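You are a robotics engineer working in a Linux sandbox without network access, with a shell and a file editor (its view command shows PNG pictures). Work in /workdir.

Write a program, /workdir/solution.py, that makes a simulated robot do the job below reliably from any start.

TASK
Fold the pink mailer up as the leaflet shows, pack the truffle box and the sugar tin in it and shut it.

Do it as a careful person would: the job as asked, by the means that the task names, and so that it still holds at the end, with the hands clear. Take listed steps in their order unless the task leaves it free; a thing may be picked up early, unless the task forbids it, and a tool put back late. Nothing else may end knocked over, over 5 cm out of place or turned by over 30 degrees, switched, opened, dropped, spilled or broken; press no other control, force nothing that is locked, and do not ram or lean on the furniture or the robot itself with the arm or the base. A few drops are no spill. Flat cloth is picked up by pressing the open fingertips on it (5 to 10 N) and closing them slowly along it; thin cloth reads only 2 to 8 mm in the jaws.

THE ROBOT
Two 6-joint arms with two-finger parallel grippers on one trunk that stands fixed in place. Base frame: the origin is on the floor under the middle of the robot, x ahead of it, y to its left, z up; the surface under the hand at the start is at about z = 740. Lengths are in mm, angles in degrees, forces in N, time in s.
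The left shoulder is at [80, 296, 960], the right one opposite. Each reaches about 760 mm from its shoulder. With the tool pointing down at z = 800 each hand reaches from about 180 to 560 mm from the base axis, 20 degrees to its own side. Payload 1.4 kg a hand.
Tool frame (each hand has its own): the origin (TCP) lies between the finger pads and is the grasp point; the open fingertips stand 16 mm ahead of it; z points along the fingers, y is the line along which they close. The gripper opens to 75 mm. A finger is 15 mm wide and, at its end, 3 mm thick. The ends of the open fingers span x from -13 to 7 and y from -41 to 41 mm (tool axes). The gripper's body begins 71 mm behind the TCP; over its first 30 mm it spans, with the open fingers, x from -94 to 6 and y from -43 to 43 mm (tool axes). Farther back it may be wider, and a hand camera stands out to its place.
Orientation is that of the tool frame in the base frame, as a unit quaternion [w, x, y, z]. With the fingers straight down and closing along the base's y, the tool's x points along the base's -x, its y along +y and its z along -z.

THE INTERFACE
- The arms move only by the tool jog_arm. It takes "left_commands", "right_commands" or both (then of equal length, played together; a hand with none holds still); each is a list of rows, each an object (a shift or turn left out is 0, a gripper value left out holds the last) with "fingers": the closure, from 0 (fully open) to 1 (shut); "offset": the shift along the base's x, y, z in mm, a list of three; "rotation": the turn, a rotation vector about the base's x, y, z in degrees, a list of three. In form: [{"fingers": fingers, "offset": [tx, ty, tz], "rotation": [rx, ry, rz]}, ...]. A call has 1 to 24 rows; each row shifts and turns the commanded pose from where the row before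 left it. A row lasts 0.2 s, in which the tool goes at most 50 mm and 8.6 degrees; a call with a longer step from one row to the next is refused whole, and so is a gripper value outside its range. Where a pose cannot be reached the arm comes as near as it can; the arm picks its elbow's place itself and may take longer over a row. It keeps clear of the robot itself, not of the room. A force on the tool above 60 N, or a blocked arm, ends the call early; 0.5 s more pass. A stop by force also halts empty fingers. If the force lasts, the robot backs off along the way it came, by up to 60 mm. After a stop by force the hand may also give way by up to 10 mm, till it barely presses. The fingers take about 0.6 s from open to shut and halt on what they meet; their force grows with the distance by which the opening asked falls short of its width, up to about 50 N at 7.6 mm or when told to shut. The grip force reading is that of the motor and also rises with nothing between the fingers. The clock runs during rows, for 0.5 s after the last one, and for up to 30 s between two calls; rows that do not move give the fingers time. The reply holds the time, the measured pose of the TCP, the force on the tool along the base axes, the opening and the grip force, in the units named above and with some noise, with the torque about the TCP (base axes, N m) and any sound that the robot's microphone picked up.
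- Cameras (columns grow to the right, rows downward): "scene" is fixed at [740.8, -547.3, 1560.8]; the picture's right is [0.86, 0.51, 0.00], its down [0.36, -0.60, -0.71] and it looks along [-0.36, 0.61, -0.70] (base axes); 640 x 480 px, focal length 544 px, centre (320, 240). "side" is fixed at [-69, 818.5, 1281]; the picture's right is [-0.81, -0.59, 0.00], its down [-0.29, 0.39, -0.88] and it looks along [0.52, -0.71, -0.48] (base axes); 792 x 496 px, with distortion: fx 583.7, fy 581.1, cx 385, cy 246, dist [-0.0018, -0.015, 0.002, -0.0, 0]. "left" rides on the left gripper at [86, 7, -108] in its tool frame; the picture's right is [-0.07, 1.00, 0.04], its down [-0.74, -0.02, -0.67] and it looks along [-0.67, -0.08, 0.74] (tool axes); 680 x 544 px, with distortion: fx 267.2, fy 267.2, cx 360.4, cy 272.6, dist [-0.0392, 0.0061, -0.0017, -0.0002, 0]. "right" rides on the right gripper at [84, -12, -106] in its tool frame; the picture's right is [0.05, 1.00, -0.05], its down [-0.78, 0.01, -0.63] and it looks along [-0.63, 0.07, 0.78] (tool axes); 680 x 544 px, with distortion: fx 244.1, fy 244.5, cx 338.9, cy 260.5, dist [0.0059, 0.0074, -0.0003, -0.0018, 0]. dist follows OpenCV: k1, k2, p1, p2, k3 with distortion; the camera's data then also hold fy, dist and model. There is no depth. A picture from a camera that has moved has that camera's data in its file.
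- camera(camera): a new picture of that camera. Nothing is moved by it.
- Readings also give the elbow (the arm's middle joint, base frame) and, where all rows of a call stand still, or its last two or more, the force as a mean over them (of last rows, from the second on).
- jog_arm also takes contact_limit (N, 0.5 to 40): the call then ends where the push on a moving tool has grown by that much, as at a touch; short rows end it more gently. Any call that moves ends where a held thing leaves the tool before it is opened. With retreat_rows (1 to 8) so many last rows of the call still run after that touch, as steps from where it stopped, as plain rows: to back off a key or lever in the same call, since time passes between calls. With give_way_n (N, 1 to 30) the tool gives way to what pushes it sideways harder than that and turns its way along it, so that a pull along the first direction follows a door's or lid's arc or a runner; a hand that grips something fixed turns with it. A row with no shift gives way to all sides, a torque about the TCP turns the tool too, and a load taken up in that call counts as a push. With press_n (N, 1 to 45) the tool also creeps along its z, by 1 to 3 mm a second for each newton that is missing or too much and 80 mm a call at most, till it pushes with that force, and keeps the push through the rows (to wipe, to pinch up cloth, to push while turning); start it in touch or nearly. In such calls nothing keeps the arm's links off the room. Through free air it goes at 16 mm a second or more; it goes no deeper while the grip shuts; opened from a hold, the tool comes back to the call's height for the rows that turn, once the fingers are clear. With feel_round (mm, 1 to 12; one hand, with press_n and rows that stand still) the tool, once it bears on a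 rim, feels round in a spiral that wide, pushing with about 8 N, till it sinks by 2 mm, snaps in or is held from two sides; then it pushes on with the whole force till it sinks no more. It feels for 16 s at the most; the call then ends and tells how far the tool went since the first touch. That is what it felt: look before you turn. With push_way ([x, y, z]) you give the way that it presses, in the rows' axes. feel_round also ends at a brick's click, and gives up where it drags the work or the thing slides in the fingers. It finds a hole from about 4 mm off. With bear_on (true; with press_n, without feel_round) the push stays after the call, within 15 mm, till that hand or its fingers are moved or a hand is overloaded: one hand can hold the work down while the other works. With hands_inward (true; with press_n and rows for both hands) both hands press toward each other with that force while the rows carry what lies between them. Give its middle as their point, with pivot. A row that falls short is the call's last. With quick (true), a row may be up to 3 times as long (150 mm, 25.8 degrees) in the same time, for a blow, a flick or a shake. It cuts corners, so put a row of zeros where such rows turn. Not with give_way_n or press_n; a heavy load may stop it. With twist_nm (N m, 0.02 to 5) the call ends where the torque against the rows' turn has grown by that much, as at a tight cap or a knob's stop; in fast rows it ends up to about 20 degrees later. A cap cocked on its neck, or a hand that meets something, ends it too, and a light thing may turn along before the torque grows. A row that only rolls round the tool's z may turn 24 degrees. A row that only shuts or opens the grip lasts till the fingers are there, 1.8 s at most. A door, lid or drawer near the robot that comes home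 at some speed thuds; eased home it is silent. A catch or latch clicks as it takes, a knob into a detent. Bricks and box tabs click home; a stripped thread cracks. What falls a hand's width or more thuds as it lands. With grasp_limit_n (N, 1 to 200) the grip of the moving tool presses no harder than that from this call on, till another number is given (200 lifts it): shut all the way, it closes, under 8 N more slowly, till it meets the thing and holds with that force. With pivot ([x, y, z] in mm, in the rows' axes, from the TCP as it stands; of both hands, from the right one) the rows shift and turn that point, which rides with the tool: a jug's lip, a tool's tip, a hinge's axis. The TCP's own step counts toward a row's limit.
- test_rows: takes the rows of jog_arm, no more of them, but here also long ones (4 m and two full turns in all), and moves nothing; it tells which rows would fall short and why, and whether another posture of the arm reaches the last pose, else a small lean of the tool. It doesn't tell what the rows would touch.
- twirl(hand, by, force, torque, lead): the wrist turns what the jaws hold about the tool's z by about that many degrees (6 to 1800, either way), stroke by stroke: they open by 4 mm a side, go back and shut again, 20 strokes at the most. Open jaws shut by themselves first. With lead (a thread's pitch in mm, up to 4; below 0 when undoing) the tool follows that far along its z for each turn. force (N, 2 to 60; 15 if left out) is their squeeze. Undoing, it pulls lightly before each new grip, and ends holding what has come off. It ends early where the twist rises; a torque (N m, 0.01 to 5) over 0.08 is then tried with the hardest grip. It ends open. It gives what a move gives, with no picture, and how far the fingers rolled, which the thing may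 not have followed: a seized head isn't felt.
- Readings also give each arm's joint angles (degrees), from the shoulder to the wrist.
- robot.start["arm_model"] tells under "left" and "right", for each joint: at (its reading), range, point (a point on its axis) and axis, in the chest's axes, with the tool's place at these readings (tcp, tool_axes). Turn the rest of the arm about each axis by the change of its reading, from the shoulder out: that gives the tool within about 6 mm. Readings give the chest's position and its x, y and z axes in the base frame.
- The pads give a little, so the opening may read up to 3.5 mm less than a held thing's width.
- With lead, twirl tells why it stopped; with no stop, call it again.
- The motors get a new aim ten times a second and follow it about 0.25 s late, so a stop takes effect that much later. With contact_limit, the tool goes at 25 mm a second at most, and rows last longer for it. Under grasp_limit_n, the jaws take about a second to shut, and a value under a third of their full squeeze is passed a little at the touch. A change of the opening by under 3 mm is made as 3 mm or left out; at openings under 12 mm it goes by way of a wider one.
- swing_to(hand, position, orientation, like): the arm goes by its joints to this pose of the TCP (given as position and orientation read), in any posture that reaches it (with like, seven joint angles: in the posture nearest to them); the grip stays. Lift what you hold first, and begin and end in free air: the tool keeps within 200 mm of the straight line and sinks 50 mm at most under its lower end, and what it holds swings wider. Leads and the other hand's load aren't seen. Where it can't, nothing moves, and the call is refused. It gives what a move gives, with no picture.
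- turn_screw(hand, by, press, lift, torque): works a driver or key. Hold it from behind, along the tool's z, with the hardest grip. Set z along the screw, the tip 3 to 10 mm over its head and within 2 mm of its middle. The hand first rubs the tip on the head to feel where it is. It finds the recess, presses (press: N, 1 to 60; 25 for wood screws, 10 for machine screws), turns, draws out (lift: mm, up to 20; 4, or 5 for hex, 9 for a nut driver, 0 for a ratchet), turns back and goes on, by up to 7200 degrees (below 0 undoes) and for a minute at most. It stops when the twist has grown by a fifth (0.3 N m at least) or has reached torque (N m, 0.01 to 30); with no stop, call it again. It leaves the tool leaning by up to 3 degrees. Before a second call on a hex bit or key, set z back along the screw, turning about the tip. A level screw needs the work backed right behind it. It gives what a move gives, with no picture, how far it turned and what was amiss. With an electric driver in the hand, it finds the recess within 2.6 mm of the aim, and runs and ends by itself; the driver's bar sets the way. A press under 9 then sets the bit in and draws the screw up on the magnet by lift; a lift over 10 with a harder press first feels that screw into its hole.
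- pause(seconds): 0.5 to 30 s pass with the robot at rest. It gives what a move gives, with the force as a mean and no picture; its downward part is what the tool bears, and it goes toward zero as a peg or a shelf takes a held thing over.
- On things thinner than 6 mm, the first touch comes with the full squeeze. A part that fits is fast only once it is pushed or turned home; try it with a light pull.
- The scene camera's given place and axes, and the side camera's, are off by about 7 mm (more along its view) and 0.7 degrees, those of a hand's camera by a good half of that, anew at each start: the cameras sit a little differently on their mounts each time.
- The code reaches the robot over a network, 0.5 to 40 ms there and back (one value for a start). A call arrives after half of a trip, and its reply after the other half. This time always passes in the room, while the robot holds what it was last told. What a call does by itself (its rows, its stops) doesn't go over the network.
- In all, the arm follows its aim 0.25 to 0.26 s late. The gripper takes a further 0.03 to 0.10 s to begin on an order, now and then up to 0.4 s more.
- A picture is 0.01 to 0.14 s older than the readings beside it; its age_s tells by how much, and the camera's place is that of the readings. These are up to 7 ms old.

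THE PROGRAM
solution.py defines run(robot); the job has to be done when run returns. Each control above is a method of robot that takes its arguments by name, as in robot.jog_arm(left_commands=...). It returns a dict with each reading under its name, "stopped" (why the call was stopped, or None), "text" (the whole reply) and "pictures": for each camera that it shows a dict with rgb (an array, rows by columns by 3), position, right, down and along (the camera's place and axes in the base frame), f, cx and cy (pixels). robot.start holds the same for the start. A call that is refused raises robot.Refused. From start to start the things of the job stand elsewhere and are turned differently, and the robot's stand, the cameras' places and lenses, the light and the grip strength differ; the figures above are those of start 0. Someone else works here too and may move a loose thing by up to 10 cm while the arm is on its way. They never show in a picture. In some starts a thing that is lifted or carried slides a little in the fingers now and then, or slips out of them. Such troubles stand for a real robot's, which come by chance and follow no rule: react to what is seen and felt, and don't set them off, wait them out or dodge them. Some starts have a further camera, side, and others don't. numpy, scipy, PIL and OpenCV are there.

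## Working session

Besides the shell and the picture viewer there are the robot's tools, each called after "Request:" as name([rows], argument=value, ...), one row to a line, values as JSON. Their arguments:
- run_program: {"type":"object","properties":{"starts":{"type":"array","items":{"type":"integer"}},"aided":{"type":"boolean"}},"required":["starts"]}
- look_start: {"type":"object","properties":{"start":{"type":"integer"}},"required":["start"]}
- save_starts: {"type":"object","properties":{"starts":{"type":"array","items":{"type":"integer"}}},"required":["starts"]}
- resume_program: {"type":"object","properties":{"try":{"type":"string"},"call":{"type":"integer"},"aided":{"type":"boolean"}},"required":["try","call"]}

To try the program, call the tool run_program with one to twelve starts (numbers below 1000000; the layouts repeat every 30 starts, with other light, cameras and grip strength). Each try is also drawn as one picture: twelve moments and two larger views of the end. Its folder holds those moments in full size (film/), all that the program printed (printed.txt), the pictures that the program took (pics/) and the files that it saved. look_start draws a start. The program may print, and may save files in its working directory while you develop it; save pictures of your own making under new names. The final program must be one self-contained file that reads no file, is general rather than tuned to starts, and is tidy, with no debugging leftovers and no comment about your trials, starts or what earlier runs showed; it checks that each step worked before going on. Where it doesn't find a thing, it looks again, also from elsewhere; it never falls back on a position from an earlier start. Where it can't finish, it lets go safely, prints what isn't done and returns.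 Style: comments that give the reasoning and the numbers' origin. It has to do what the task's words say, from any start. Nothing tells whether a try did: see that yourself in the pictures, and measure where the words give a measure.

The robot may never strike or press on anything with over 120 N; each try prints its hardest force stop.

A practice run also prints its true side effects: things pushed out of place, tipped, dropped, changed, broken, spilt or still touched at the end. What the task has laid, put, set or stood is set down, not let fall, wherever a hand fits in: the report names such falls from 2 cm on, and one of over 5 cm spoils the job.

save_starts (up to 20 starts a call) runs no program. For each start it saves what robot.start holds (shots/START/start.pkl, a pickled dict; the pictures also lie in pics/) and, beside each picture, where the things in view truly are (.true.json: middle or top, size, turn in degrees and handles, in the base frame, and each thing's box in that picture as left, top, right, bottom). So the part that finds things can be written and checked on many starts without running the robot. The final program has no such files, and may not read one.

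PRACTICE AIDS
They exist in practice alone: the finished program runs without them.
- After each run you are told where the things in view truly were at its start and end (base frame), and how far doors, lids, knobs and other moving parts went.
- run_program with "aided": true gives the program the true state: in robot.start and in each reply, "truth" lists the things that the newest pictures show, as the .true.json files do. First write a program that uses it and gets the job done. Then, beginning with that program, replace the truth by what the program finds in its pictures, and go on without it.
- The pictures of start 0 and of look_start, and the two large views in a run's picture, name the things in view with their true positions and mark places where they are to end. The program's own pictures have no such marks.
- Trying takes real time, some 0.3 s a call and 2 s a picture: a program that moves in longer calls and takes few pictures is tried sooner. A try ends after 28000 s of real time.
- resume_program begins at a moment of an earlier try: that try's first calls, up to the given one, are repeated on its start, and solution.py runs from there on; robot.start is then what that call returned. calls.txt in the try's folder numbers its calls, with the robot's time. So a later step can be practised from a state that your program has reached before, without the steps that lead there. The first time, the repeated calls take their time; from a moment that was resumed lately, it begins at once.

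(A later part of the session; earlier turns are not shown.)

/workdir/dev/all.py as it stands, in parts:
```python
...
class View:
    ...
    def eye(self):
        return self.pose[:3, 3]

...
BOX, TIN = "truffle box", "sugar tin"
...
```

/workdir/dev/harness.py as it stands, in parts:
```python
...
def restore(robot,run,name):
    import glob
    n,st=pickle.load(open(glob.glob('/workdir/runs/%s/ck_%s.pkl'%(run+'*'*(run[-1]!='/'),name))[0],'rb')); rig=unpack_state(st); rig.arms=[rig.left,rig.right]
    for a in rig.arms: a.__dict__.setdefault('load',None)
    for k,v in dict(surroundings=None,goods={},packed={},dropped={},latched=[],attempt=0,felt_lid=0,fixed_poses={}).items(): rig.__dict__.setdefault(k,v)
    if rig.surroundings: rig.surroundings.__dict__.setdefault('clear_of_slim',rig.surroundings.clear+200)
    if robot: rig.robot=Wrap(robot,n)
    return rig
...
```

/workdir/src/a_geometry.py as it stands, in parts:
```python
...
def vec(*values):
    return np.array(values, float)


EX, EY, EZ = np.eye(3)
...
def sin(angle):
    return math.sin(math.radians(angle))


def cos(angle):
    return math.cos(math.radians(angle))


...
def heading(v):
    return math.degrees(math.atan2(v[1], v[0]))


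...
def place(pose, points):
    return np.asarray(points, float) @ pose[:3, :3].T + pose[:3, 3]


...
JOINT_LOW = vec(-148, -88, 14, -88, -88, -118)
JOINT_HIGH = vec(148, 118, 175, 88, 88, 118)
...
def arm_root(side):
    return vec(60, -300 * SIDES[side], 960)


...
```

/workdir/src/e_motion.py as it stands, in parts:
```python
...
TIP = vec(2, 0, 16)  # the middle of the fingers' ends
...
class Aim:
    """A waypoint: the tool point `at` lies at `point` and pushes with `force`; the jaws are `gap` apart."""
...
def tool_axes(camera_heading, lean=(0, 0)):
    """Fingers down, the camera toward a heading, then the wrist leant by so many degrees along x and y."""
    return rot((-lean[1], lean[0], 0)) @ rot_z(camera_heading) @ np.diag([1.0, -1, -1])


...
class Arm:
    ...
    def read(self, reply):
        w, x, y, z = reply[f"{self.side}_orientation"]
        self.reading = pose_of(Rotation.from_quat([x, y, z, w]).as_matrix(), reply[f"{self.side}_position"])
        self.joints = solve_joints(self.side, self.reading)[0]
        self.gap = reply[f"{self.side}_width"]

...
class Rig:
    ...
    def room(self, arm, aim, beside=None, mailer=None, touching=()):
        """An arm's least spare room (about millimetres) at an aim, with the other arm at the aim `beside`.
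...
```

View /workdir/runs/122_start51/film.png

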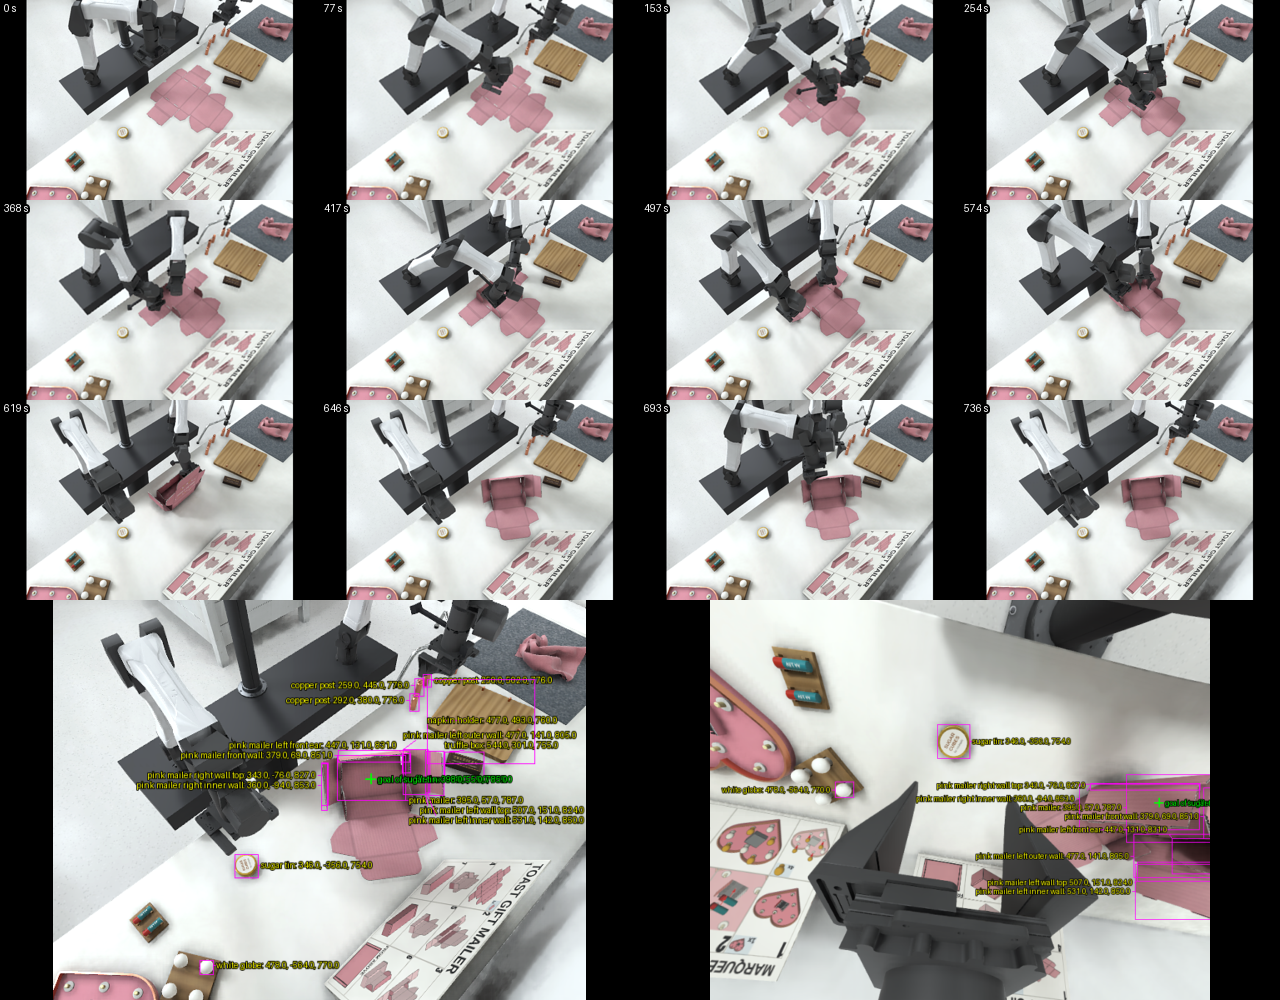

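```bash
cd /workdir/dev; cat ../src/h_strokes.py; sed -n '/^def plumb_stroke/,$p' ../src/i_flaps.py
```

```text
# ------------------------------------------------------------------------------------------------
# Working with one hand while the other holds.  A stroke is a list of stages: an aim for the working
# hand, and the mailer as it is then.  A plan makes a stroke for a mailer.
# ------------------------------------------------------------------------------------------------


def choose(options, room_of, enough=6):
    """The first of the options that leaves enough room, or else the one that leaves most."""
    best = (-np.inf, None)
    for option in options:
        least = np.inf
        for room in room_of(option):
            least = min(least, room)
            if least <= best[0]:
                break
        best = max(best, (least, option), key=lambda entry: entry[0])
        if best[0] >= enough:
            break
    explain(*best) if best[0] < enough else 0
    if best[0] < -4:
        raise Trouble("the hands find no room")
    return best[1]


def presses(rig, arm, point, force, gap):
    """Ways for a hand to press the card down with both fingertips at a point."""
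    for lean, turn in itertools.product((15, 28, 40), (0, 25, -25, 45, -45, 75, -75)):
        toward = heading(arm_root(arm.side) - point) + turn
        press = Aim(point, tool_axes(toward, lean * vec(cos(toward), sin(toward))), gap, (6.5, 0, 16), -force * EZ)
        if rig.room(arm, press) > 0:
            yield press


def floor_holds(rig, arm, stages, rows=(0, 12, 24, -20, 33), columns=(0, 20, -20, 45, -45, 70, -70), gaps=(40, 70)):
    """Holds on the flat card, each after the aim that leads to it.  Those near the line of the stroke's push
    come first; with open jaws and 30 N a hold stands about 1 N m of twist."""
    points = [rig.mailer.point(x * arm.sign, y, HALF_CARD) for y in rows for x in columns]
    twists = [max(abs(np.cross(aim.point - point, aim.force)[2]) for aim, _ in stages) for point in points]
    force = 12 + 1.4 * max(norm(aim.force) for aim, _ in stages)
    for twist, point in sorted(zip(twists, points), key=lambda entry: entry[0]):
        for press in presses(rig, arm, point, force, gaps[-1] if twist > 500 else gaps[0]) if twist < 1100 else ():
            yield press.slack(30 * EZ), press


def side_panels(side):
    return [f"{side} {part}" for part in ("outer wall", "wall top", "inner wall", "front ear", "back ear")]


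def wall_grip(mailer, side, gap, lift=0, lean=0):
    """Jaws astride a side wall, the outer finger along its outside, the palm just on its top."""
    sign = SIDES[side]
    return Aim(mailer.point(sign * (OUTER_X + HALF_CARD), -34, 72 + lift),
               mailer.axes @ rot_y(sign * lean) @ tool_axes(-90, (0, -40)), gap, PALM - sign * max(gap, ROLLED_WALL) / 2 * EY)


def wall_holds(rig, arm, stages):
    """The hold on a finished side wall."""
    hold = wall_grip(rig.mailer, arm.side, ROLLED_WALL - 2.5).but(force=-12 * EZ)
    yield hold.slack(70 * EZ - 30 * hold.axes[:, 2]).but(gap=44), hold


def front_holds(rig, arm, stages):
    """Jaws on the front wall, with the hand leaning out of the lid's way, just clear of the side wall."""
    for lean in (45, 38, 52):
        axes = rig.mailer.axes @ tool_axes(90 - 90 * arm.sign, (lean * arm.sign, 0))
        hold = Aim(rig.mailer.point((76 - 28 * sin(lean) / cos(lean)) * arm.sign, -WALL_Y, 48), axes, 0, force=-15 * EZ)
        yield hold.slack(20 * EZ - 25 * axes[:, 2]).but(gap=30), hold


def rim_holds(rig, arm, stages, rows=(-22, -30), gap=44):
    """Both fingertips on a side wall's top.  Too far in they still rest on it, but too far out they slip off."""
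    for lean, row in itertools.product((55, 49, 60), rows):
        axes = rig.mailer.axes @ tool_axes(90 - 90 * arm.sign, (lean * arm.sign, 0))
        hold = Aim(rig.mailer.point(88 * arm.sign, row, WALL_HEIGHT + 1.5), axes, gap, (7, 0, 16), -18 * EZ)
        yield hold.slack(24 * EZ), hold


def coarse_first(stroke):
    """The stages in the order in which room is checked: the ends, then ever more between."""
    return [stroke[0], stroke[-1], *(stroke[k] for k in sorted(range(1, len(stroke) - 1), key=lambda k: -(k & -k)))]


def take_hold(rig, holder, above, hold):
    """The hand stops just short of its hold, so that what it is off to the side can be made up for.
    It lands lightly, and only presses if it is borne."""
    near = above.toward(hold.slack().but(gap=above.gap), 0.7)
    rig.move(holder, above, near, speed=12)
    show(rig, holder, "near")
    hold = hold.but(np.clip(near.point - holder.point, -5, 5) * (1, 1, 0))
    holder.way_out = [hold.slack(), hold.slack().but(gap=above.gap), above]
    landing = hold.but(force=-3 * EZ)
    for aims in ([*holder.way_out[1::-1], landing, landing], [hold]):
        rig.move(holder, *aims, speed=15)
        show(rig, holder, "hold")
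        if holder.point[2] < hold.point[2] - 9:
            raise Trouble(f"the {holder.side} hand has slipped off")


def set_up(rig, arm, plans, touching, holds=floor_holds, creases=()):
    """Picks a plan and brings the hand to its start.  The other hand takes hold of the mailer, unless it
    already holds it.  Gives the stroke's aims, for the mailer as it is seen from there."""
    holder, before = rig.other(arm), rig.mailer
    holding = holder.aim.force.any()

    def options():
        for plan in plans:
            stages = coarse_first(plan(before))
            if all(rig.room(arm, aim, None, state, touching) > -4 for aim, state in stages):
                for above, hold in [(holder.aim, holder.aim)] if holding else holds(rig, holder, stages):
                    yield plan, stages, above, hold

    def room_of(option):
        _, stages, above, hold = option
        yield from (rig.room(arm, aim, braced(hold, aim), state, touching) for aim, state in stages)
        if not holding:
            yield from (rig.room(holder, above, aim, state) for aim, state in stages[:2])
            astride = hold.but(gap=above.gap)
            lift = 8 * EZ * (hold.point[2] > rig.table + 20)
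            yield from (rig.room(holder, braced(astride, aim).but(lift), None, state) for aim, state in stages)

    plan, stages, above, hold = choose(options(), room_of)
    note(getattr(plan, "keywords", ""), place(inverse(before.pose), hold.point)[:2], before.axes.T @ hold.axes[:, 2] * 10)
    if holding:
        rig.travel(arm, stages[0][0])
        look(rig, arm, creases=creases)
    else:
        rig.bring({holder: above, arm: stages[0][0]})
        look(rig, arm, holder, creases=creases)
        if not is_at(rig, before.pose, 2.5):
            raise Trouble("the mailer has moved")
        above, hold = (aim.carried(rig.mailer.pose @ inverse(before.pose)) for aim in (above, hold))
        take_hold(rig, holder, above, hold)
    return [aim for aim, _ in plan(rig.mailer)]


def braced(hold, aim):
    """The hold, pushing against the working hand: the card slides easily on the table."""
    return hold.but(force=vec(*-0.7 * aim.force[:2], hold.force[2])) if hold.force[2] and (aim.force.any() or hold.force[:2].any()) else hold


def work(rig, arm, *aims, **options):
    holder = rig.other(arm)
    rig.follow({arm: aims, holder: [braced(holder.aim, aim) for aim in aims]}, **options)


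def drive(rig, arm, aims, parts, most, repeats=1, **options):
    """Works through the aims in some parts.  Creases differ, so the push that was missing at the end of one
    part, up to `most`, is added in the next.  The last aim is repeated while the hand stays short of it."""
    ways, extra = [unit(way + 1e-9) for way in np.gradient([aim.point for aim in aims], axis=0)], 0
    for part in [*np.array_split(range(len(aims)), parts), *[[-1]] * repeats]:
        work(rig, arm, *(aims[k].but(force=aims[k].force + extra * ways[k]) for k in part), **options)
        extra = np.clip(extra + arm.lack @ ways[part[-1]], 0, most)
        if CHUNK or repeats > 1: show(rig, arm)
        if part[-1] == -1 and (aims[-1].point - arm.point) @ ways[-1] < 3:
            break


def track(rig, arm, aims, extra):
    """Keeps the hand on its path: at every second aim the push that is added to the planned one is corrected,
    up to 4 N.  Gives its last value."""
    for k in range(0, len(aims), 2):
        work(rig, arm, *(aim.but(force=aim.force + extra) for aim in aims[k:k + 2]), speed=10)
        show(rig, arm); truth(rig, arm.side)
        if norm(arm.aim.point - arm.point) > 30:
            raise Trouble(f"the {arm.side} hand has left its path")
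        extra = extra + 0.8 * arm.lack
        extra = extra / max(1, norm(extra) / 4)
    return extra


def let_go(rig, holder):
    way_out, holder.way_out = holder.way_out, []
    rig.move(holder, *way_out, speed=20)


def finish_stroke(rig, arm, expected):
    """Lets go, and measures the creases that are expected to have come to rest at new angles."""
    let_go(rig, rig.other(arm))
    for name, angle in expected.items():
        rig.mailer = rig.mailer.bent(name, angle)
    look(rig, arm, rig.other(arm), creases=list(expected))


def plumb_stroke(mailer, side, lean):
    """Takes the front wall between the jaws for a moment, which leaves it at 88 degrees.  The side's top
    only fits if it stands between 86 (else the ear is too high) and 90."""
    sign, state = SIDES[side], mailer.folded({"front wall": 88})
    axes = mailer.axes @ tool_axes(90 - 90 * sign, (lean * sign, -2))
    grip = Aim(state.point(55 * sign, -114, 0, on="front wall"), axes, 0, PAD)
    return [(grip.but(-40 * axes[:, 2], gap=36), mailer), (grip.but(gap=36), mailer), (grip, state)]


def plumb_walls(rig, arm):
    plans = (partial(plumb_stroke, side=arm.side, lean=lean) for lean in (10, 16, 22, 30))
    start, astride, grip = set_up(rig, arm, plans, ["front wall"], creases=["back wall"])
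    debug("back wall", rig.mailer.angles["back wall"]); truth(rig, "scene")
    for _ in range(3):
        if abs(rig.mailer.angles["back wall"] - 87.5) < 2:
            break
        hold_back_wall(rig, rig.other(arm), 88)
        look(rig, arm, creases=["back wall"])
        debug("back wall", rig.mailer.angles["back wall"]); truth(rig, "scene")
    rig.move(arm, start, astride, grip, speed=15, rest=2)
    rig.move(arm, astride, astride, start)
    rig.mailer = rig.mailer.folded({"front wall": min(rig.mailer.angles["front wall"], 88)})


def roll_stroke(mailer, side, across, slant):
    """One finger pushes a side up till it leans on the front and back walls, and wipes it over the ears.
    With the other finger behind the outer wall the hand then rolls the inner wall down."""
    walls = list(side_angles(side, 0, 0, 0))
    sign, first, panel = SIDES[side], vec(*(mailer.angles[wall] for wall in walls)), PANEL[walls[2]]

    def stage(angles, off=(0, 0)):
        state, fold = mailer.folded(side_angles(side, *angles)), angles[1] + angles[2]
        # Far from the creases the push would fold them before the outer wall is up.
        radius, lean = np.interp(fold, (50, 130, 160), (22, 38, 52)), np.interp(sum(angles), (80, 190, 255), (35, 28, 0))
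        late = np.clip((fold - 70) / 70, 0, 1)
        point = state.point(*panel.spot(radius + off[0], across + (6 - across) * late) - off[1] * EZ, on=panel.name)
        behind = OUTER_X + HALF_CARD + np.interp(fold, (80, 100, 130), (25, 0, 2))
        gap = min(OPEN, (behind - sign * place(inverse(mailer.pose), point)[0]) / cos(lean)) if fold > 75 else OPEN
        push = np.interp(angles[1] - first[1], (0, 12), (0, 125)) / (radius + 5) * np.interp(fold, (110, 140), (1, 0))
        force = state.way(*push * (EZ + 0.4 * panel.away), on=panel.name) - 2 * late * EZ
        axes = mailer.axes @ rot_y(sign * lean) @ tool_axes(-90, (0, -slant - (40 - slant) * late))
        return Aim(point, axes, gap, (6, sign * gap / 2, 16), force), state

    corners = [*np.maximum.accumulate([first, (90, first[1] + 6, first[2] + 12), (90, 16, 66), (90, 16, 130)]), (90, 55, 125)]
    return [stage(first, (70, 18)), stage(first, (0, 18)), stage(first),
            *(stage(angles) for leg in zip(corners, corners[1:]) for angles in steps(*leg, 8)[1:])]


def roll_side(rig, arm):
    plans = (partial(roll_stroke, side=arm.side, across=across, slant=slant) for across in (20, 14) for slant in (42, 45))
    aims = set_up(rig, arm, plans, side_panels(arm.side), wall_holds, [f"{arm.side} outer wall"])
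    work(rig, arm, *aims, aims[-1].but(gap=0, at=aims[-1].at * vec(1, 0, 1) + arm.sign * ROLLED_WALL / 2 * EY), speed=16, rest=2)
    show(rig, arm); truth(rig, arm.side)
    rig.mailer = rig.mailer.folded(side_angles(arm.side, 90, 90, 90))


def palm_press(rig, arm, force, cant):
    """The palm presses on the rolled wall.  Shut jaws would take the load off it, so they are ajar and canted:
    a push that acts farther in makes the inner fingertip, 60 mm lower, hold the inner wall with the force
    `cant`.  Some forward push keeps the commanded hand away from the robot's body."""
    grip = wall_grip(rig.mailer, arm.side, 14, lean=-4)
    point = rig.mailer.point((87 - 60 * cant / force) * arm.sign, -38, WALL_HEIGHT)
    options = (Aim(point, grip.axes, grip.gap, place(inverse(grip.pose), point),
                   force * rig.mailer.way(-0.3 * share * arm.sign, share, -1)) for share in steps(0.1, 0.3, 0.02))
    return choose(options, lambda aim: [arm.shape_at(aim)[2]], enough=2)


def latch_side(rig, arm):
    """The roll leaves the wall's top steep and the tabs short of their slots.  It takes some 40 N on the top
    to make both click home."""
    if arm.gap > 14:  # The top has folded first, and the tabs stand on the base.  It must be free to rise.
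        rig.move(arm, arm.aim.but(gap=34), wall_grip(rig.mailer, arm.side, 34, 7), speed=8)
        rig.move(arm, wall_grip(rig.mailer, arm.side, 0, 7), rest=4)
        show(rig, arm); truth(rig, arm.side)
    if not 5 < arm.gap < 15:
        raise Trouble(f"the {arm.side} wall has not rolled in")
    heard, astride = rig.clicks, wall_grip(rig.mailer, arm.side, 14)
    rig.move(arm, astride.but(6 * EZ), astride.but(force=-8 * EZ), speed=5, rest=1)
    for force, cant in ((44, 13), (48, 17), (48, 10), (50, 22), (50, 14)):
        rig.move(arm, wall_grip(rig.mailer, arm.side, 0).but(force=-8 * EZ), rest=2)
        truth(rig, arm.side)
        rig.move(arm, palm_press(rig, arm, 10, 10), rest=2)
        rig.move(arm, palm_press(rig, arm, force, cant), speed=15, rest=6)
        show(rig, arm); truth(rig, arm.side)
        if rig.clicks < heard + 2:
            rig.move(arm, *(palm_press(rig, arm, force, less) for less in np.linspace(cant, 0, 23)))
            show(rig, arm); truth(rig, arm.side)
        rig.move(arm, astride.but(force=-8 * EZ))
        if rig.clicks >= heard + 2:
            break
    free = wall_grip(rig.mailer, arm.side, 0).but(gap=44)
    rig.move(arm, astride, free, free.but(10 * EZ), free.but(70 * EZ - 30 * free.axes[:, 2]))
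    if rig.clicks < heard + 2:
        raise Trouble(f"the tabs of the {arm.side} wall did not click")
    rig.latched.append(arm.side)


def astride_stroke(mailer, side):
    grip = wall_grip(mailer, side, 44, 8)
    return [(grip.but(70 * EZ - 30 * grip.axes[:, 2]), mailer), (grip, mailer)]


def close_side(rig, arm):
    """Until one side is closed, the other hand has to keep the back wall up."""
    holder = rig.other(arm)
    if rig.mailer.bend(f"{arm.side} inner wall") > 155:
        holds = wall_holds if rig.latched else floor_holds
        rig.move(arm, *set_up(rig, arm, [partial(astride_stroke, side=arm.side)], side_panels(arm.side), holds))
    else:
        if not rig.latched:
            raise_back_wall(rig, holder)
            plumb_walls(rig, arm)
        roll_side(rig, arm)
    latch_side(rig, arm)
    if holder.side in rig.latched:  # Now that the walls are square, the first side's top can be pressed level.
        rig.move(holder, palm_press(rig, holder, 12, 4), palm_press(rig, holder, 30, 4), speed=15, rest=4)
    rig.mailer = rig.mailer.folded(dict.fromkeys(["front wall", "back wall", *side_panels(arm.side)], 90))
    finish_stroke(rig, arm, {"lid": 0})
```

```bash
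cd /workdir/dev; sed -n '1,/^def plumb_stroke/p' ../src/i_flaps.py; awk '$1>=352 && $1<=368' ../runs/122_start51/texts.txt | cut -c1-160; sed -n '352,368p' ../runs/122_start51/calls.txt | cut -c1-160
```

```text
# ------------------------------------------------------------------------------------------------
# Folding the tray.  The card keeps only a good half of any bend, somewhat more if it is held for some
# seconds.  So a flap that is to stand upright by itself has to be folded nearly flat first.
# ------------------------------------------------------------------------------------------------

HAND_OVER = 46  # the back wall's angle when it goes from one hand to the other


def crease_torque(mailer, name, angle):
    """About what it takes (N mm) to bend a crease to this angle, as felt by the arm.  A crease is springy
    up to where it was bent before, a fresh one for 8 degrees, and it softens as it is bent farther."""
    rest = max(mailer.angles[name], 0)
    strength = PANEL[name].crease_length * np.interp(angle, (45, 110), (1.8, 1.0)) * (0.6 if "inner" in name else 1)
    return strength * np.clip((angle - rest) / ((30 if "inner" in name else 8) + 0.85 * rest), 0, 1)


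def side_angles(side, outer, top, inner):
    return {f"{side} outer wall": outer, f"{side} wall top": top, f"{side} inner wall": inner}


def hook(mailer, arm, panel, tilt, pitch, way_round=1, gap=36):
    """Jaws that open across a crease on the table.  The aim's point is the tip of the outer finger's inner face."""
    homeward = way_round * panel.axis * np.sign(mailer.way(*panel.axis) @ (arm_root(arm.side) - mailer.middle))
    axes = mailer.axes @ tool_axes(heading(homeward), tilt * panel.away + pitch * homeward)
    at = vec(2 + min(pitch, 4.5), math.copysign(gap / 2, axes[:, 1] @ mailer.way(*panel.away)), 16)
    return Aim(mailer.middle, axes, gap, at)


def scoop_stroke(mailer, arm, name, last, across, pitch, push):
    """A fingertip pushes on the cut edge of a flat flap and lifts it by friction."""
    panel, stages = PANEL[name], []
    spot, finger = panel.spot(panel.length, across), hook(mailer, arm, panel, 6, pitch)
    for angle in np.r_[0:10:2.5, steps(10, last, 5)]:
        state = mailer.folded({name: angle})
        force = state.way(*(crease_torque(mailer, name, angle) / panel.length * EZ - push * panel.away), on=name)
        stages.append((finger.but(point=state.point(*spot, on=name), force=force), state))
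    # The flap follows the finger back, instead of snapping.
    behind, rest = mailer.way(*panel.away), mailer.folded({name: last / 2})
    back = [(aim.but(force=0.3 * aim.force), state) for aim, state in stages[::-2] if state.angles[name] > 0.6 * last]
    return [(stages[0][0].slack(8 * behind + 30 * EZ), mailer), *stages, *back,
            (finger.but(point=rest.point(*spot, on=name) + 10 * behind + 30 * EZ), rest)]


def fold_stroke(mailer, arm, name, last, across, pitch, tilt):
    """A finger gets behind the edge of a flap that stands off the table, and folds it over."""
    panel, stages = PANEL[name], []
    for angle in steps(mailer.angles[name], last, 8):
        state, finger = mailer.folded({name: angle}), hook(mailer, arm, panel, np.interp(angle, (40, 90), (tilt, 12)), pitch)
        depth = min(0.27, 0.6 * sin(min(angle, 90))) * panel.length
        normal = state.way(*EZ, on=name)
        # At first the flap's edge bears on the finger's face, later the fingertip on the flap's face.
        inward, push = (finger.axes[:, 2], finger.axes[:, 1]) if angle < 78 else (-state.way(*panel.away, on=name), normal)
        force = push / (push @ normal) * crease_torque(mailer, name, angle) / (panel.length - 8)
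        stages.append((finger.but(point=state.point(*panel.spot(panel.length, across), on=name) + depth * inward,
                                  force=force), state))
    # The flap follows the finger back, instead of snapping up.
    back = [(aim.slack(), state) for aim, state in stages[::-2] if state.angles[name] > 0.6 * last]
    behind = stages[0][0].slack(mailer.way(*panel.away) * 10)
    return [(behind.but(30 * EZ), mailer), (behind, mailer), *stages, *back, (back[-1][0].but(35 * EZ), back[-1][1])]


def holds_for(name):
    return partial(floor_holds, rows=(85, 40, 20)) if PANEL[name].parent == "back wall" else floor_holds


def scoop(rig, arm, name, last, acrosses, seconds):
    """Lifts a flat flap off the table.  That takes up to 3 N, so with a friction of 0.6 a push of 5 N.  From
    about 10 N on the soft fingertip rides up over the edge.  A further attempt tries another push."""
    push = (6.8, 8.4, 5.6, 10, 7.5)[rig.attempt % 5]
    plans = (partial(scoop_stroke, arm=arm, name=name, last=last, across=across, pitch=pitch, push=push)
             for pitch in (8, 0, 16, 24) for across in acrosses)
    start, at_edge, *aims = set_up(rig, arm, plans, [name], holds_for(name))
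    highest = int(np.argmax([aim.point[2] for aim in aims[:-1]]))
    behind = rig.mailer.way(*PANEL[name].away)
    # The fingertip sticks to the table, so it may only just touch it on its way to the edge.
    outside = at_edge.slack(5 * behind)
    work(rig, arm, start, outside.but(6 * EZ), outside.but(-1.5 * EZ), speed=12)
    floor = np.clip((arm.point - outside.point)[2] - 1.5, -4, 0) * EZ
    work(rig, arm, at_edge.but(floor, force=at_edge.force - 2.5 * EZ), speed=4, rest=2)
    show(rig, arm)
    found = floor + behind * np.clip((arm.point - at_edge.point) @ behind, -5, 1)
    drive(rig, arm, [aim.but(found) for aim in aims[:highest + 1]], 1, 1.5, speed=12)
    rig.robot.pause(seconds=seconds)
    work(rig, arm, *aims[highest + 1:], speed=20)
    finish_stroke(rig, arm, {name: 0.47 * last})


def fold_over(rig, arm, name, last, acrosses, seconds):
    """Folds a flap that stands off the table to the angle `last`, and keeps it there for a while."""
    plans = (partial(fold_stroke, arm=arm, name=name, last=last, across=across, pitch=pitch, tilt=tilt)
             for tilt in (12, 2) for pitch in (20, 35, 5) for across in acrosses[::-1])
    aims = set_up(rig, arm, plans, [name], holds_for(name))
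    deepest = max(k for k, aim in enumerate(aims) if aim.force.any())
    work(rig, arm, *aims[:deepest + 1], speed=12)
    # Beyond 135 degrees the front wall's ears meet the sides, and each degree takes about a newton more.
    # The push slants as far as the table's friction allows, or the fingertip would slide toward the crease.
    down = rig.mailer.way(*-EZ - 0.12 * PANEL[name].away)
    while (missing := last - rig.mailer.angle_to(name, arm.point)) > 1 and arm.aim.force[2] > -34:
        rig.move(arm, arm.aim.but(force=arm.aim.force + np.clip(missing, 2, 7) * down))
    rig.robot.pause(seconds=seconds)
    show(rig, arm); truth(rig, arm.side)
    work(rig, arm, *aims[deepest + 1:], speed=20)
    finish_stroke(rig, arm, {name: 0.6 * last} | {panel.name: -15 for panel in PANELS if panel.parent == name})


def crease_front_wall(rig, arm):
    """This bends both front ears backward alike, and the nearer one is the better seen."""
    fold_over(rig, arm, "front wall", 152, [x * arm.sign for x in (26, 50)], 6)
    rig.mailer = rig.mailer.bent(f"{rig.other(arm).side} front ear", rig.mailer.angles[f"{arm.side} front ear"])


def lift_back_ear(rig, arm):
    scoop(rig, arm, f"{arm.side} back ear", 50, [85], 1)


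def crease_back_ear(rig, arm):
    fold_over(rig, arm, f"{arm.side} back ear", 148, [85], 5)


def crease_side(rig, arm):
    scoop(rig, arm, f"{arm.side} inner wall", 66, [0, -15], 6)


def raise_stroke(mailer, side, last, steep, lean, slant):
    """Takes the inner wall by its faces and pulls the outer wall up by it, till the hand leans inward by `lean`.
    A `steep` hand stays above the things on the table; the shutting jaws bring the wall up to its slope."""
    outer, top, name = side_angles(side, 0, 0, 0)
    panel, fold = PANEL[name], mailer.angles[name]
    z, x = -panel.away * cos(slant) + EY * sin(slant), -EY * cos(slant) - panel.away * sin(slant)

    def stage(angle, gap, off=0, aside=0, pull=0):
        below = angle + mailer.angles[top]
        state = mailer.folded({outer: angle, name: np.clip(fold, steep - below, 90 + lean - below)})
        point = state.point(*panel.spot(42, 0) + (HALF_CARD - aside) * EZ - off * z, on=name)
        force = state.way(0, 0, pull * crease_torque(mailer, outer, angle) / (INNER_X - OUTER_X), on=outer)
        return Aim(point, state.frame(name)[:3, :3] @ np.c_[x, np.cross(z, x), z], gap, force=force), state

    first, rest = mailer.angles[outer], 0.58 * last
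    aside = max(panel.length * sin(steep - first - mailer.bend(name)) - 27, 0)
    return [stage(first, 70, 45, aside), stage(first, 70, 0, aside),
            *(stage(angle, 0, pull=1) for angle in steps(first, last, 6)),
            *(stage(angle, 0) for angle in steps(last - 8, rest, 8)), stage(rest, 36), stage(rest, 36), stage(rest, 36, 45)]


def raise_side(rig, arm):
    walls = list(side_angles(arm.side, 0, 0, 0))
    plans = (partial(raise_stroke, side=arm.side, last=88, steep=steep, lean=lean, slant=slant)
             for steep in (55, 68) for lean in (25, 15, 5) for slant in (10, 32))
    start, astride, *aims = set_up(rig, arm, plans, walls)
    highest = max(k for k, aim in enumerate(aims) if aim.force.any())
    rig.move(arm, start, astride, speed=15)
    rig.move(arm, aims[0], rest=3)
    drive(rig, arm, aims[:highest + 1], 3, 3)
    rig.robot.pause(seconds=6)
    work(rig, arm, *aims[highest + 1:])
    finish_stroke(rig, arm, {walls[0]: 49, walls[2]: rig.mailer.bend(walls[2])})


def turn_stroke(mailer, name, last, slant):
    """Takes an upright ear by its faces from above and turns it round its crease.  A pure twist does not
    tip the wall that it hangs on.  The wrist slants away from the crease."""
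    panel = PANEL[name]
    z, x = EY * cos(slant) - panel.away * sin(slant), -panel.away * cos(slant) - EY * sin(slant)

    def stage(angle, gap, off=0):
        state = mailer.folded({name: angle, panel.parent: min(mailer.angles[panel.parent], 92 if angle > 20 else 180)})
        axes = state.folded({name: max(angle, 0)}).frame(name)[:3, :3] @ np.c_[x, np.cross(z, x), z]
        return Aim(state.point(*panel.spot(40, -100) + HALF_CARD * EZ, on=name) - off * axes[:, 2], axes, gap), state

    # The wrist cannot turn much more than 150 degrees, so a flap that is bent backward is first pushed straight.
    first, rest = mailer.angles[name], 0.6 * last
    return [stage(first, 56, 50), stage(first, 56), stage(max(first, 0), 56),
            *(stage(angle, 0) for angle in np.r_[steps(max(first, 0), last, 7.5), steps(last, rest, 7.5)]),
            stage(rest, 24), stage(rest, 24), stage(rest, 24, 50)]


def crease_front_ear(rig, arm):
    name = f"{arm.side} front ear"
    plans = (partial(turn_stroke, name=name, last=150, slant=slant) for slant in (15, 22, 8, 0, 30))
    start, astride, straight, *aims = set_up(rig, arm, plans, [name], partial(floor_holds, columns=(70, 130)), [name])
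    deepest = int(np.argmax([norm(rotvec_of(aim.axes @ start.axes.T)) for aim in aims]))
    rig.move(arm, start, astride, straight, speed=15)
    rig.move(arm, aims[0], rest=3)
    work(rig, arm, *aims[:deepest + 1])
    rig.robot.pause(seconds=6)
    show(rig, arm); truth(rig, arm.side)
    work(rig, arm, *aims[deepest + 1:])
    finish_stroke(rig, arm, {"front wall": min(rig.mailer.angles["front wall"], 92), name: 88})


def ear_grip(mailer, side, spot, lean, gap, off=0):
    """A stage with the jaws on a back ear, while the hand leans toward the front."""
    ear, axes = f"{side} back ear", mailer.axes @ tool_axes(-90, (0, -lean))
    point = mailer.point(*PANEL[ear].spot(*spot) + HALF_CARD * EZ, on=ear)
    return Aim(point - off * axes[:, 2], axes, gap, PAD), mailer


def pulling(stage, y, torque):
    """The stage with the force that gives this torque about the crease at `y`."""
    aim, state = stage
    lever = np.cross(state.way(1, 0, 0), aim.point - state.point(0, y, 0))
    return aim.but(force=lever / (lever @ lever) * torque), state


def tip_stroke(mailer, side, slant):
    """Tips the whole blank up by a back ear, round the front wall's crease.  Its weight adds 100 N mm."""
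    crease = mailer.point(0, -WALL_Y, 0)

    def stage(angle, gap, off=0, pull=0):
        tipped = Mailer(motion(np.r_[0, 0, 0, mailer.way(angle, 0, 0)], crease) @ mailer.pose, mailer.angles | {"front wall": angle})
        return pulling(ear_grip(tipped, side, (41, 102), slant, gap, off), -WALL_Y, pull * (crease_torque(mailer, "front wall", angle) + 100))

    return [stage(0, 36, 45), stage(0, 36), *(stage(angle, 0, pull=1) for angle in steps(0, 40, 4)),
            *(stage(angle, 0) for angle in (30, 20, 10, 0)), stage(0, 30), stage(0, 30), stage(0, 30, 45)]


def lift_front_wall(rig, arm):
    """This crease is too long and stiff for a fingertip's friction.  So the wall is held down, and the rest lifted."""
    plans = (partial(tip_stroke, side=arm.side, slant=slant) for slant in (0, 8, 16, 24))
    start, astride, *aims = set_up(rig, arm, plans, [f"{arm.side} back ear"],
                                   partial(floor_holds, rows=(-92,), columns=(20, 45, 0, 60), gaps=(20,)))
    rig.move(arm, start, astride, speed=15)
    rig.move(arm, astride.but(gap=0), rest=3)
    drive(rig, arm, aims[:-7], 2, 2)
    rig.robot.pause(seconds=3)
    show(rig, arm); truth(rig, "scene")
    work(rig, arm, *aims[-7:-5])
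    let_go(rig, rig.other(arm))
    rig.move(arm, *aims[-5:], speed=15)
    rig.mailer = rig.mailer.folded({"front wall": 18})
    look(rig, *rig.arms, creases=["front wall"])


def pull_stroke(mailer, side, slant):
    """Turns the back wall half way up by an ear.  The grip's twist lifts the lid's weight and a little more.
    From farther back on the ear the camera would strike the front wall."""
    ear, first = f"{side} back ear", max(mailer.angles["back wall"], 0)
    grip = partial(ear_grip, side=side, spot=(41, 84))

    def stage(angle):
        state = mailer.folded({"back wall": angle, ear: np.interp(angle, (first, first + 20), (mailer.angles[ear], 90))})
        return pulling(grip(state, lean=slant + angle - first, gap=0), WALL_Y, 0.7 * crease_torque(mailer, "back wall", angle))

    return [grip(mailer, lean=slant, gap=36, off=45), grip(mailer, lean=slant, gap=36),
            *map(stage, steps(first, max(HAND_OVER, first + 4), 5))]


def take_over_stroke(mailer, side, slant):
    """High on the ear, so that the fingers will clear the front ear."""
    grip = partial(ear_grip, side=side, spot=(35, 106), lean=slant)
    return [grip(mailer, gap=36, off=45), grip(mailer, gap=36), grip(mailer.folded({f"{side} back ear": 90}), gap=0)]


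def hold_back_wall(rig, arm, angle):
    """Turns the back wall to this angle by the ear in the jaws.  The hand then acts like a weight of 7 N that hangs
    in front of the crease, which keeps the wall up and the tray down without any push along the table."""
    mailer, holds = rig.mailer, []
    for stage in steps(mailer.angles["back wall"], angle, 4):
        pose = motion(np.r_[0, 0, 0, mailer.way(stage - mailer.angles["back wall"], 0, 0)], mailer.point(0, WALL_Y, 0)) @ arm.aim.pose
        point = mailer.point(EAR_X * arm.sign, WALL_Y - np.interp(stage, (HAND_OVER, 88), (52, 38)), 45)
        holds.append(Aim(point, pose[:3, :3], 0, place(inverse(pose), point), -7 * EZ))
    rig.move(arm, *holds, speed=8)
    rig.mailer = mailer.folded({"back wall": angle, f"{arm.side} back ear": 90})
    free = holds[-1].slack().but(gap=30)
    arm.way_out = [free.but(gap=0), free, free, free.but(-50 * free.axes[:, 2])]
    show(rig, arm); truth(rig, "scene")


def raise_back_wall(rig, arm):
    """No hand can turn with the wall all the way, so the other one turns it half way and then hands it over.
    Leaves this hand holding it."""
    helper = rig.other(arm)
    plans = (partial(pull_stroke, side=helper.side, slant=slant) for slant in (0, 3, 6, 10, 14))
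    start, astride, *aims = set_up(rig, helper, plans, [f"{helper.side} back ear"])
    rig.move(helper, start, astride, speed=15)
    rig.move(helper, aims[0], rest=3)
    work(rig, helper, *aims, speed=10)
    show(rig, helper); truth(rig, "scene")
    rig.mailer = rig.mailer.folded({"back wall": max(HAND_OVER, rig.mailer.angles["back wall"] + 4)})
    hold_back_wall(rig, helper, rig.mailer.angles["back wall"])
    let_go(rig, arm)
    plans = (partial(take_over_stroke, side=arm.side, slant=slant) for slant in (2, 6, -2, 10))
    start, astride, grip = set_up(rig, arm, plans, [f"{arm.side} back ear"], creases=["back wall"])
    rig.move(arm, start, astride, speed=15)
    rig.move(arm, grip, rest=3)
    hold_back_wall(rig, arm, rig.mailer.angles["back wall"])
    let_go(rig, helper)
    rig.park(helper)
    # At 90 degrees the ear would stand on the base, and the wings be in the side walls' way.
    hold_back_wall(rig, arm, 88)
    # With the lid off the table there may be room for the tray at a better place.
    if not is_at(rig, goal := work_place(rig), 2):
        slide(rig, {arm: arm.aim}, moves_to(rig, goal))
        hold_back_wall(rig, arm, 88)


def plumb_stroke(mailer, side, lean):
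352 right joints allow a turn about the tool's z of: [130.0, -110.0]
353 left joints allow a turn about the tool's z of: [150.0, -90.0]
354 taken
355 left joints allow a turn about the tool's z of: [150.0, -90.0]
356 left joints allow a turn about the tool's z of: [150.0, -90.0]
357 left joints allow a turn about the tool's z of: [150.0, -90.0]
358 left joints allow a turn about the tool's z of: [150.0, -90.0]
359 left joints allow a turn about the tool's z of: [150.0, -90.0]
360 taken
361 right joints allow a turn about the tool's z of: [170.0, -70.0]
362 right joints allow a turn about the tool's z of: [170.0, -70.0]
363 taken
364 taken
365 taken
366 right joints allow a turn about the tool's z of: [170.0, -60.0]
367 left joints allow a turn about the tool's z of: [150.0, -90.0]
368 left joints allow a turn about the tool's z of: [110.0, -130.0]
352 616.3 s jog_arm
353 619.3 s jog_arm
354 619.3 s camera
355 620.5 s jog_arm
356 621.5 s jog_arm
357 622.2 s jog_arm
358 623.0 s jog_arm
359 623.9 s jog_arm
360 624.0 s camera
361 629.5 s jog_arm
362 630.3 s jog_arm
363 630.3 s camera
364 630.4 s camera
365 632.4 s camera
366 633.1 s jog_arm
367 635.3 s jog_arm
368 640.5 s jog_arm
```

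```bash
cd /workdir/dev; tail -12 ../runs/122_start75/log.txt | cut -c1-200; grep -l pull_nearer ../runs/*/log.txt; ls -d ../runs/*start15 ../runs/*start45; cat use.py ed.py; grep -A8 "pack the truffle" ../runs/11*_start45/log.txt | cut -c1-200 | head -30
```

```text
#407 look lr [445.6 -5.8] -88.5 l=-2(+0)
 #408 TRUE [447, -5, 743] -88 lfe=90 lbe=90 low=90 lwt=93 liw=86 llw=1 rfe=90 rbe=90 row=90 rwt=92 riw=87 rlw=1
== pack the truffle box 0
 room -83 pick_up
TROUBLE the hands find no room run do_job act pack pick_up choose
 room -1 pull_nearer
 travel: none 33.06180762056164 -0.777565849990765
TROUBLE no free way for the left arm act pack pick_up pull_nearer bring travel
 #409 TRUE [447, -5, 743] -88 lfe=90 lbe=90 low=90 lwt=93 liw=86 llw=1 rfe=90 rbe=90 row=90 rwt=92 riw=87 rlw=1
#421 look lr [445.3 -5.1] -88.6
== pack the truffle box 1
 #422 TRUE [447, -5, 743] -88 fw=89 lfe=90 lbe=90 low=90 lwt=93 liw=86 llw=1 rfe=90 rwt=92 riw=87 rlw=1
../runs/108_start2/log.txt
../runs/112_start2/log.txt
../runs/114_start15/log.txt
../runs/122_start75/log.txt
../runs/113_start15
../runs/114_start15
../runs/115_start45
import glob,pickle,json,sys,time
exec(compile(''.join(open(f).read() for f in sorted(glob.glob('/workdir/src/*.py'))),'/workdir/dev/all.py','exec'))
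open('/workdir/dev/all.py','w').write(''.join(open(f).read() for f in sorted(glob.glob('/workdir/src/*.py'))))
np.set_printoptions(precision=1,suppress=True,linewidth=200)
def things(s):
    T={}
    for f in sorted(glob.glob(f'/workdir/shots/{s}/pics/*.true.json')):
        for t in json.load(open(f))['things']: T[t['name']]=t
    return T
def start(s): return pickle.load(open(f'/workdir/shots/{s}/start.pkl','rb'))
def load(f):
    p=json.load(open(f.replace('.png','.json'))); p['rgb']=cv2.imread(f)[...,::-1].copy(); return p
def sheet(ims,cols,out='/workdir/dev/m.png'):
    h=max(i.shape[0] for i in ims); w=max(i.shape[1] for i in ims); S=np.zeros((h*-(-len(ims)//cols),w*cols,3),np.uint8)
    for k,i in enumerate(ims): S[k//cols*h:,k%cols*w:][:i.shape[0],:i.shape[1]]=i if i.ndim==3 else i[...,None]
    cv2.imwrite(out,S[...,::-1])
exec(open('/workdir/dev/harness.py').read())
exec(open('/workdir/dev/seq.py').read())
def pic_of(r,n):
    k=sum('camera' in l for l in open(r+'/calls.txt').read().split('\n')[:n])
    return sorted(f for f in glob.glob(r+'/pics/*.png') if not f.split('/')[-1].startswith('000'))[k-1]
def sub(f,*pairs):
    import glob
    f=glob.glob('/workdir/src/%s*'%f)[0] if '/' not in f else f; s=open(f).read()
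    for a,b in zip(pairs[::2],pairs[1::2]):
        if isinstance(a,tuple):
            i=s.index(a[0]); j=s.index(a[1],i) if a[1] else len(s); s=s[:i]+b+s[j:]
        else:
            assert s.count(a)==1,(s.count(a),a); s=s.replace(a,b)
    open(f,'w').write(s)grep: ../runs/11*_start45/log.txt: No such file or directory
```

```bash
cd /workdir/dev; cat > t.py <<'E'
exec(open('use.py').read())
rig=restore(None,'122_start75/','cls'); arm=rig.left; arm.correction=np.eye(4)
g=rig.goods[BOX]; print(g.middle, arm_root('left'), JOINT_LOW, JOINT_HIGH)
hw=heading(arm_root('left')-g.middle)
for extra in (0,30,60,90):
  top=place(g.pose,g.size[2]*EZ)-extra*vec(cos(hw),sin(hw),0)
  print(extra)
  for lean in (28,40,52,62,70):
    print(' ',lean,[round(rig.room(arm,Aim(top,tool_axes(hw+turn,lean*vec(cos(hw),sin(hw))),0,TIP,-3.5*EZ),touching=[BOX])) for turn in (0,50,-50,90,-90,110,-110)])
E
python t.py; grep -B2 -A8 pull_nearer ../runs/114_start15/log.txt | cut -c1-160 | head -40
```

```text
[712.  405.6 753.3] [ 60. 300. 960.] [-148.  -88.   14.  -88.  -88. -118.] [148. 118. 175.  88.  88. 118.]
0
  28 [-74, -66, -66, -53, -53, 8, 8]
  40 [4, 16, 16, 38, 38, 17, 23]
  52 [3, 27, 27, 30, 30, 8, 8]
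  62 [-25, 3, 3, 15, 15, -9, -9]
  70 [-47, -17, -17, 2, 2, -23, -23]
30
  28 [-88, -81, -81, -68, -68, -61, -61]
  40 [-63, -57, -57, 9, 9, 17, 21]
  52 [3, 27, 27, 30, 30, 8, 8]
  62 [-25, 3, 3, 15, 15, -9, -9]
  70 [-47, -17, -17, 2, 2, -23, -23]
60
  28 [-103, -96, -96, -83, -83, -76, -76]
  40 [-78, -72, -72, -61, -61, -55, -55]
  52 [-55, -2, -2, 14, 14, 8, 8]
  62 [-25, 3, 3, 15, 15, -9, -9]
  70 [-47, -17, -17, 2, 2, -23, -23]
90
  28 [-118, -111, -111, -98, -98, -91, -91]
  40 [-93, -87, -87, -76, -76, -70, -70]
  52 [-70, -66, -66, -58, -58, -53, -53]
  62 [-55, -53, -53, 5, 5, -9, -9]
  70 [-47, -17, -17, 2, 2, -23, -23]
 room -80 pick_up
TROUBLE the hands find no room run do_job act pack pick_up choose
 room 6 pull_nearer
truffle box [615.5 393.5 755.1] [621.4 390.3 755. ] [109.3 47.9 22.9]
 #400 l [-390.1 184.7 16.7] err [-0.8 -0.8 -1.1] push [-0.1 0. 0.3] w 72.4
width 52.6
 room 2 set_up
 ('4', '2 l fw f(-4,-48); 4 r rwt f(5,14); 6 r riw f(5,14)') [89. -22.] [-8.2 -0. -5.7]
#409 look lr 0.65 [445.2 -3.2] -88.6
 #410 near r [88.6 -21.8 76. ] err [-0.4 0.2 -1.2] push [0.5 -0.2 0.8] w 43.9
 #411 hold r [87.4 -24.9 69.7] err [-2. -2.6 -0.3] push [0.8 0.1 -17.3] w 43.9
```

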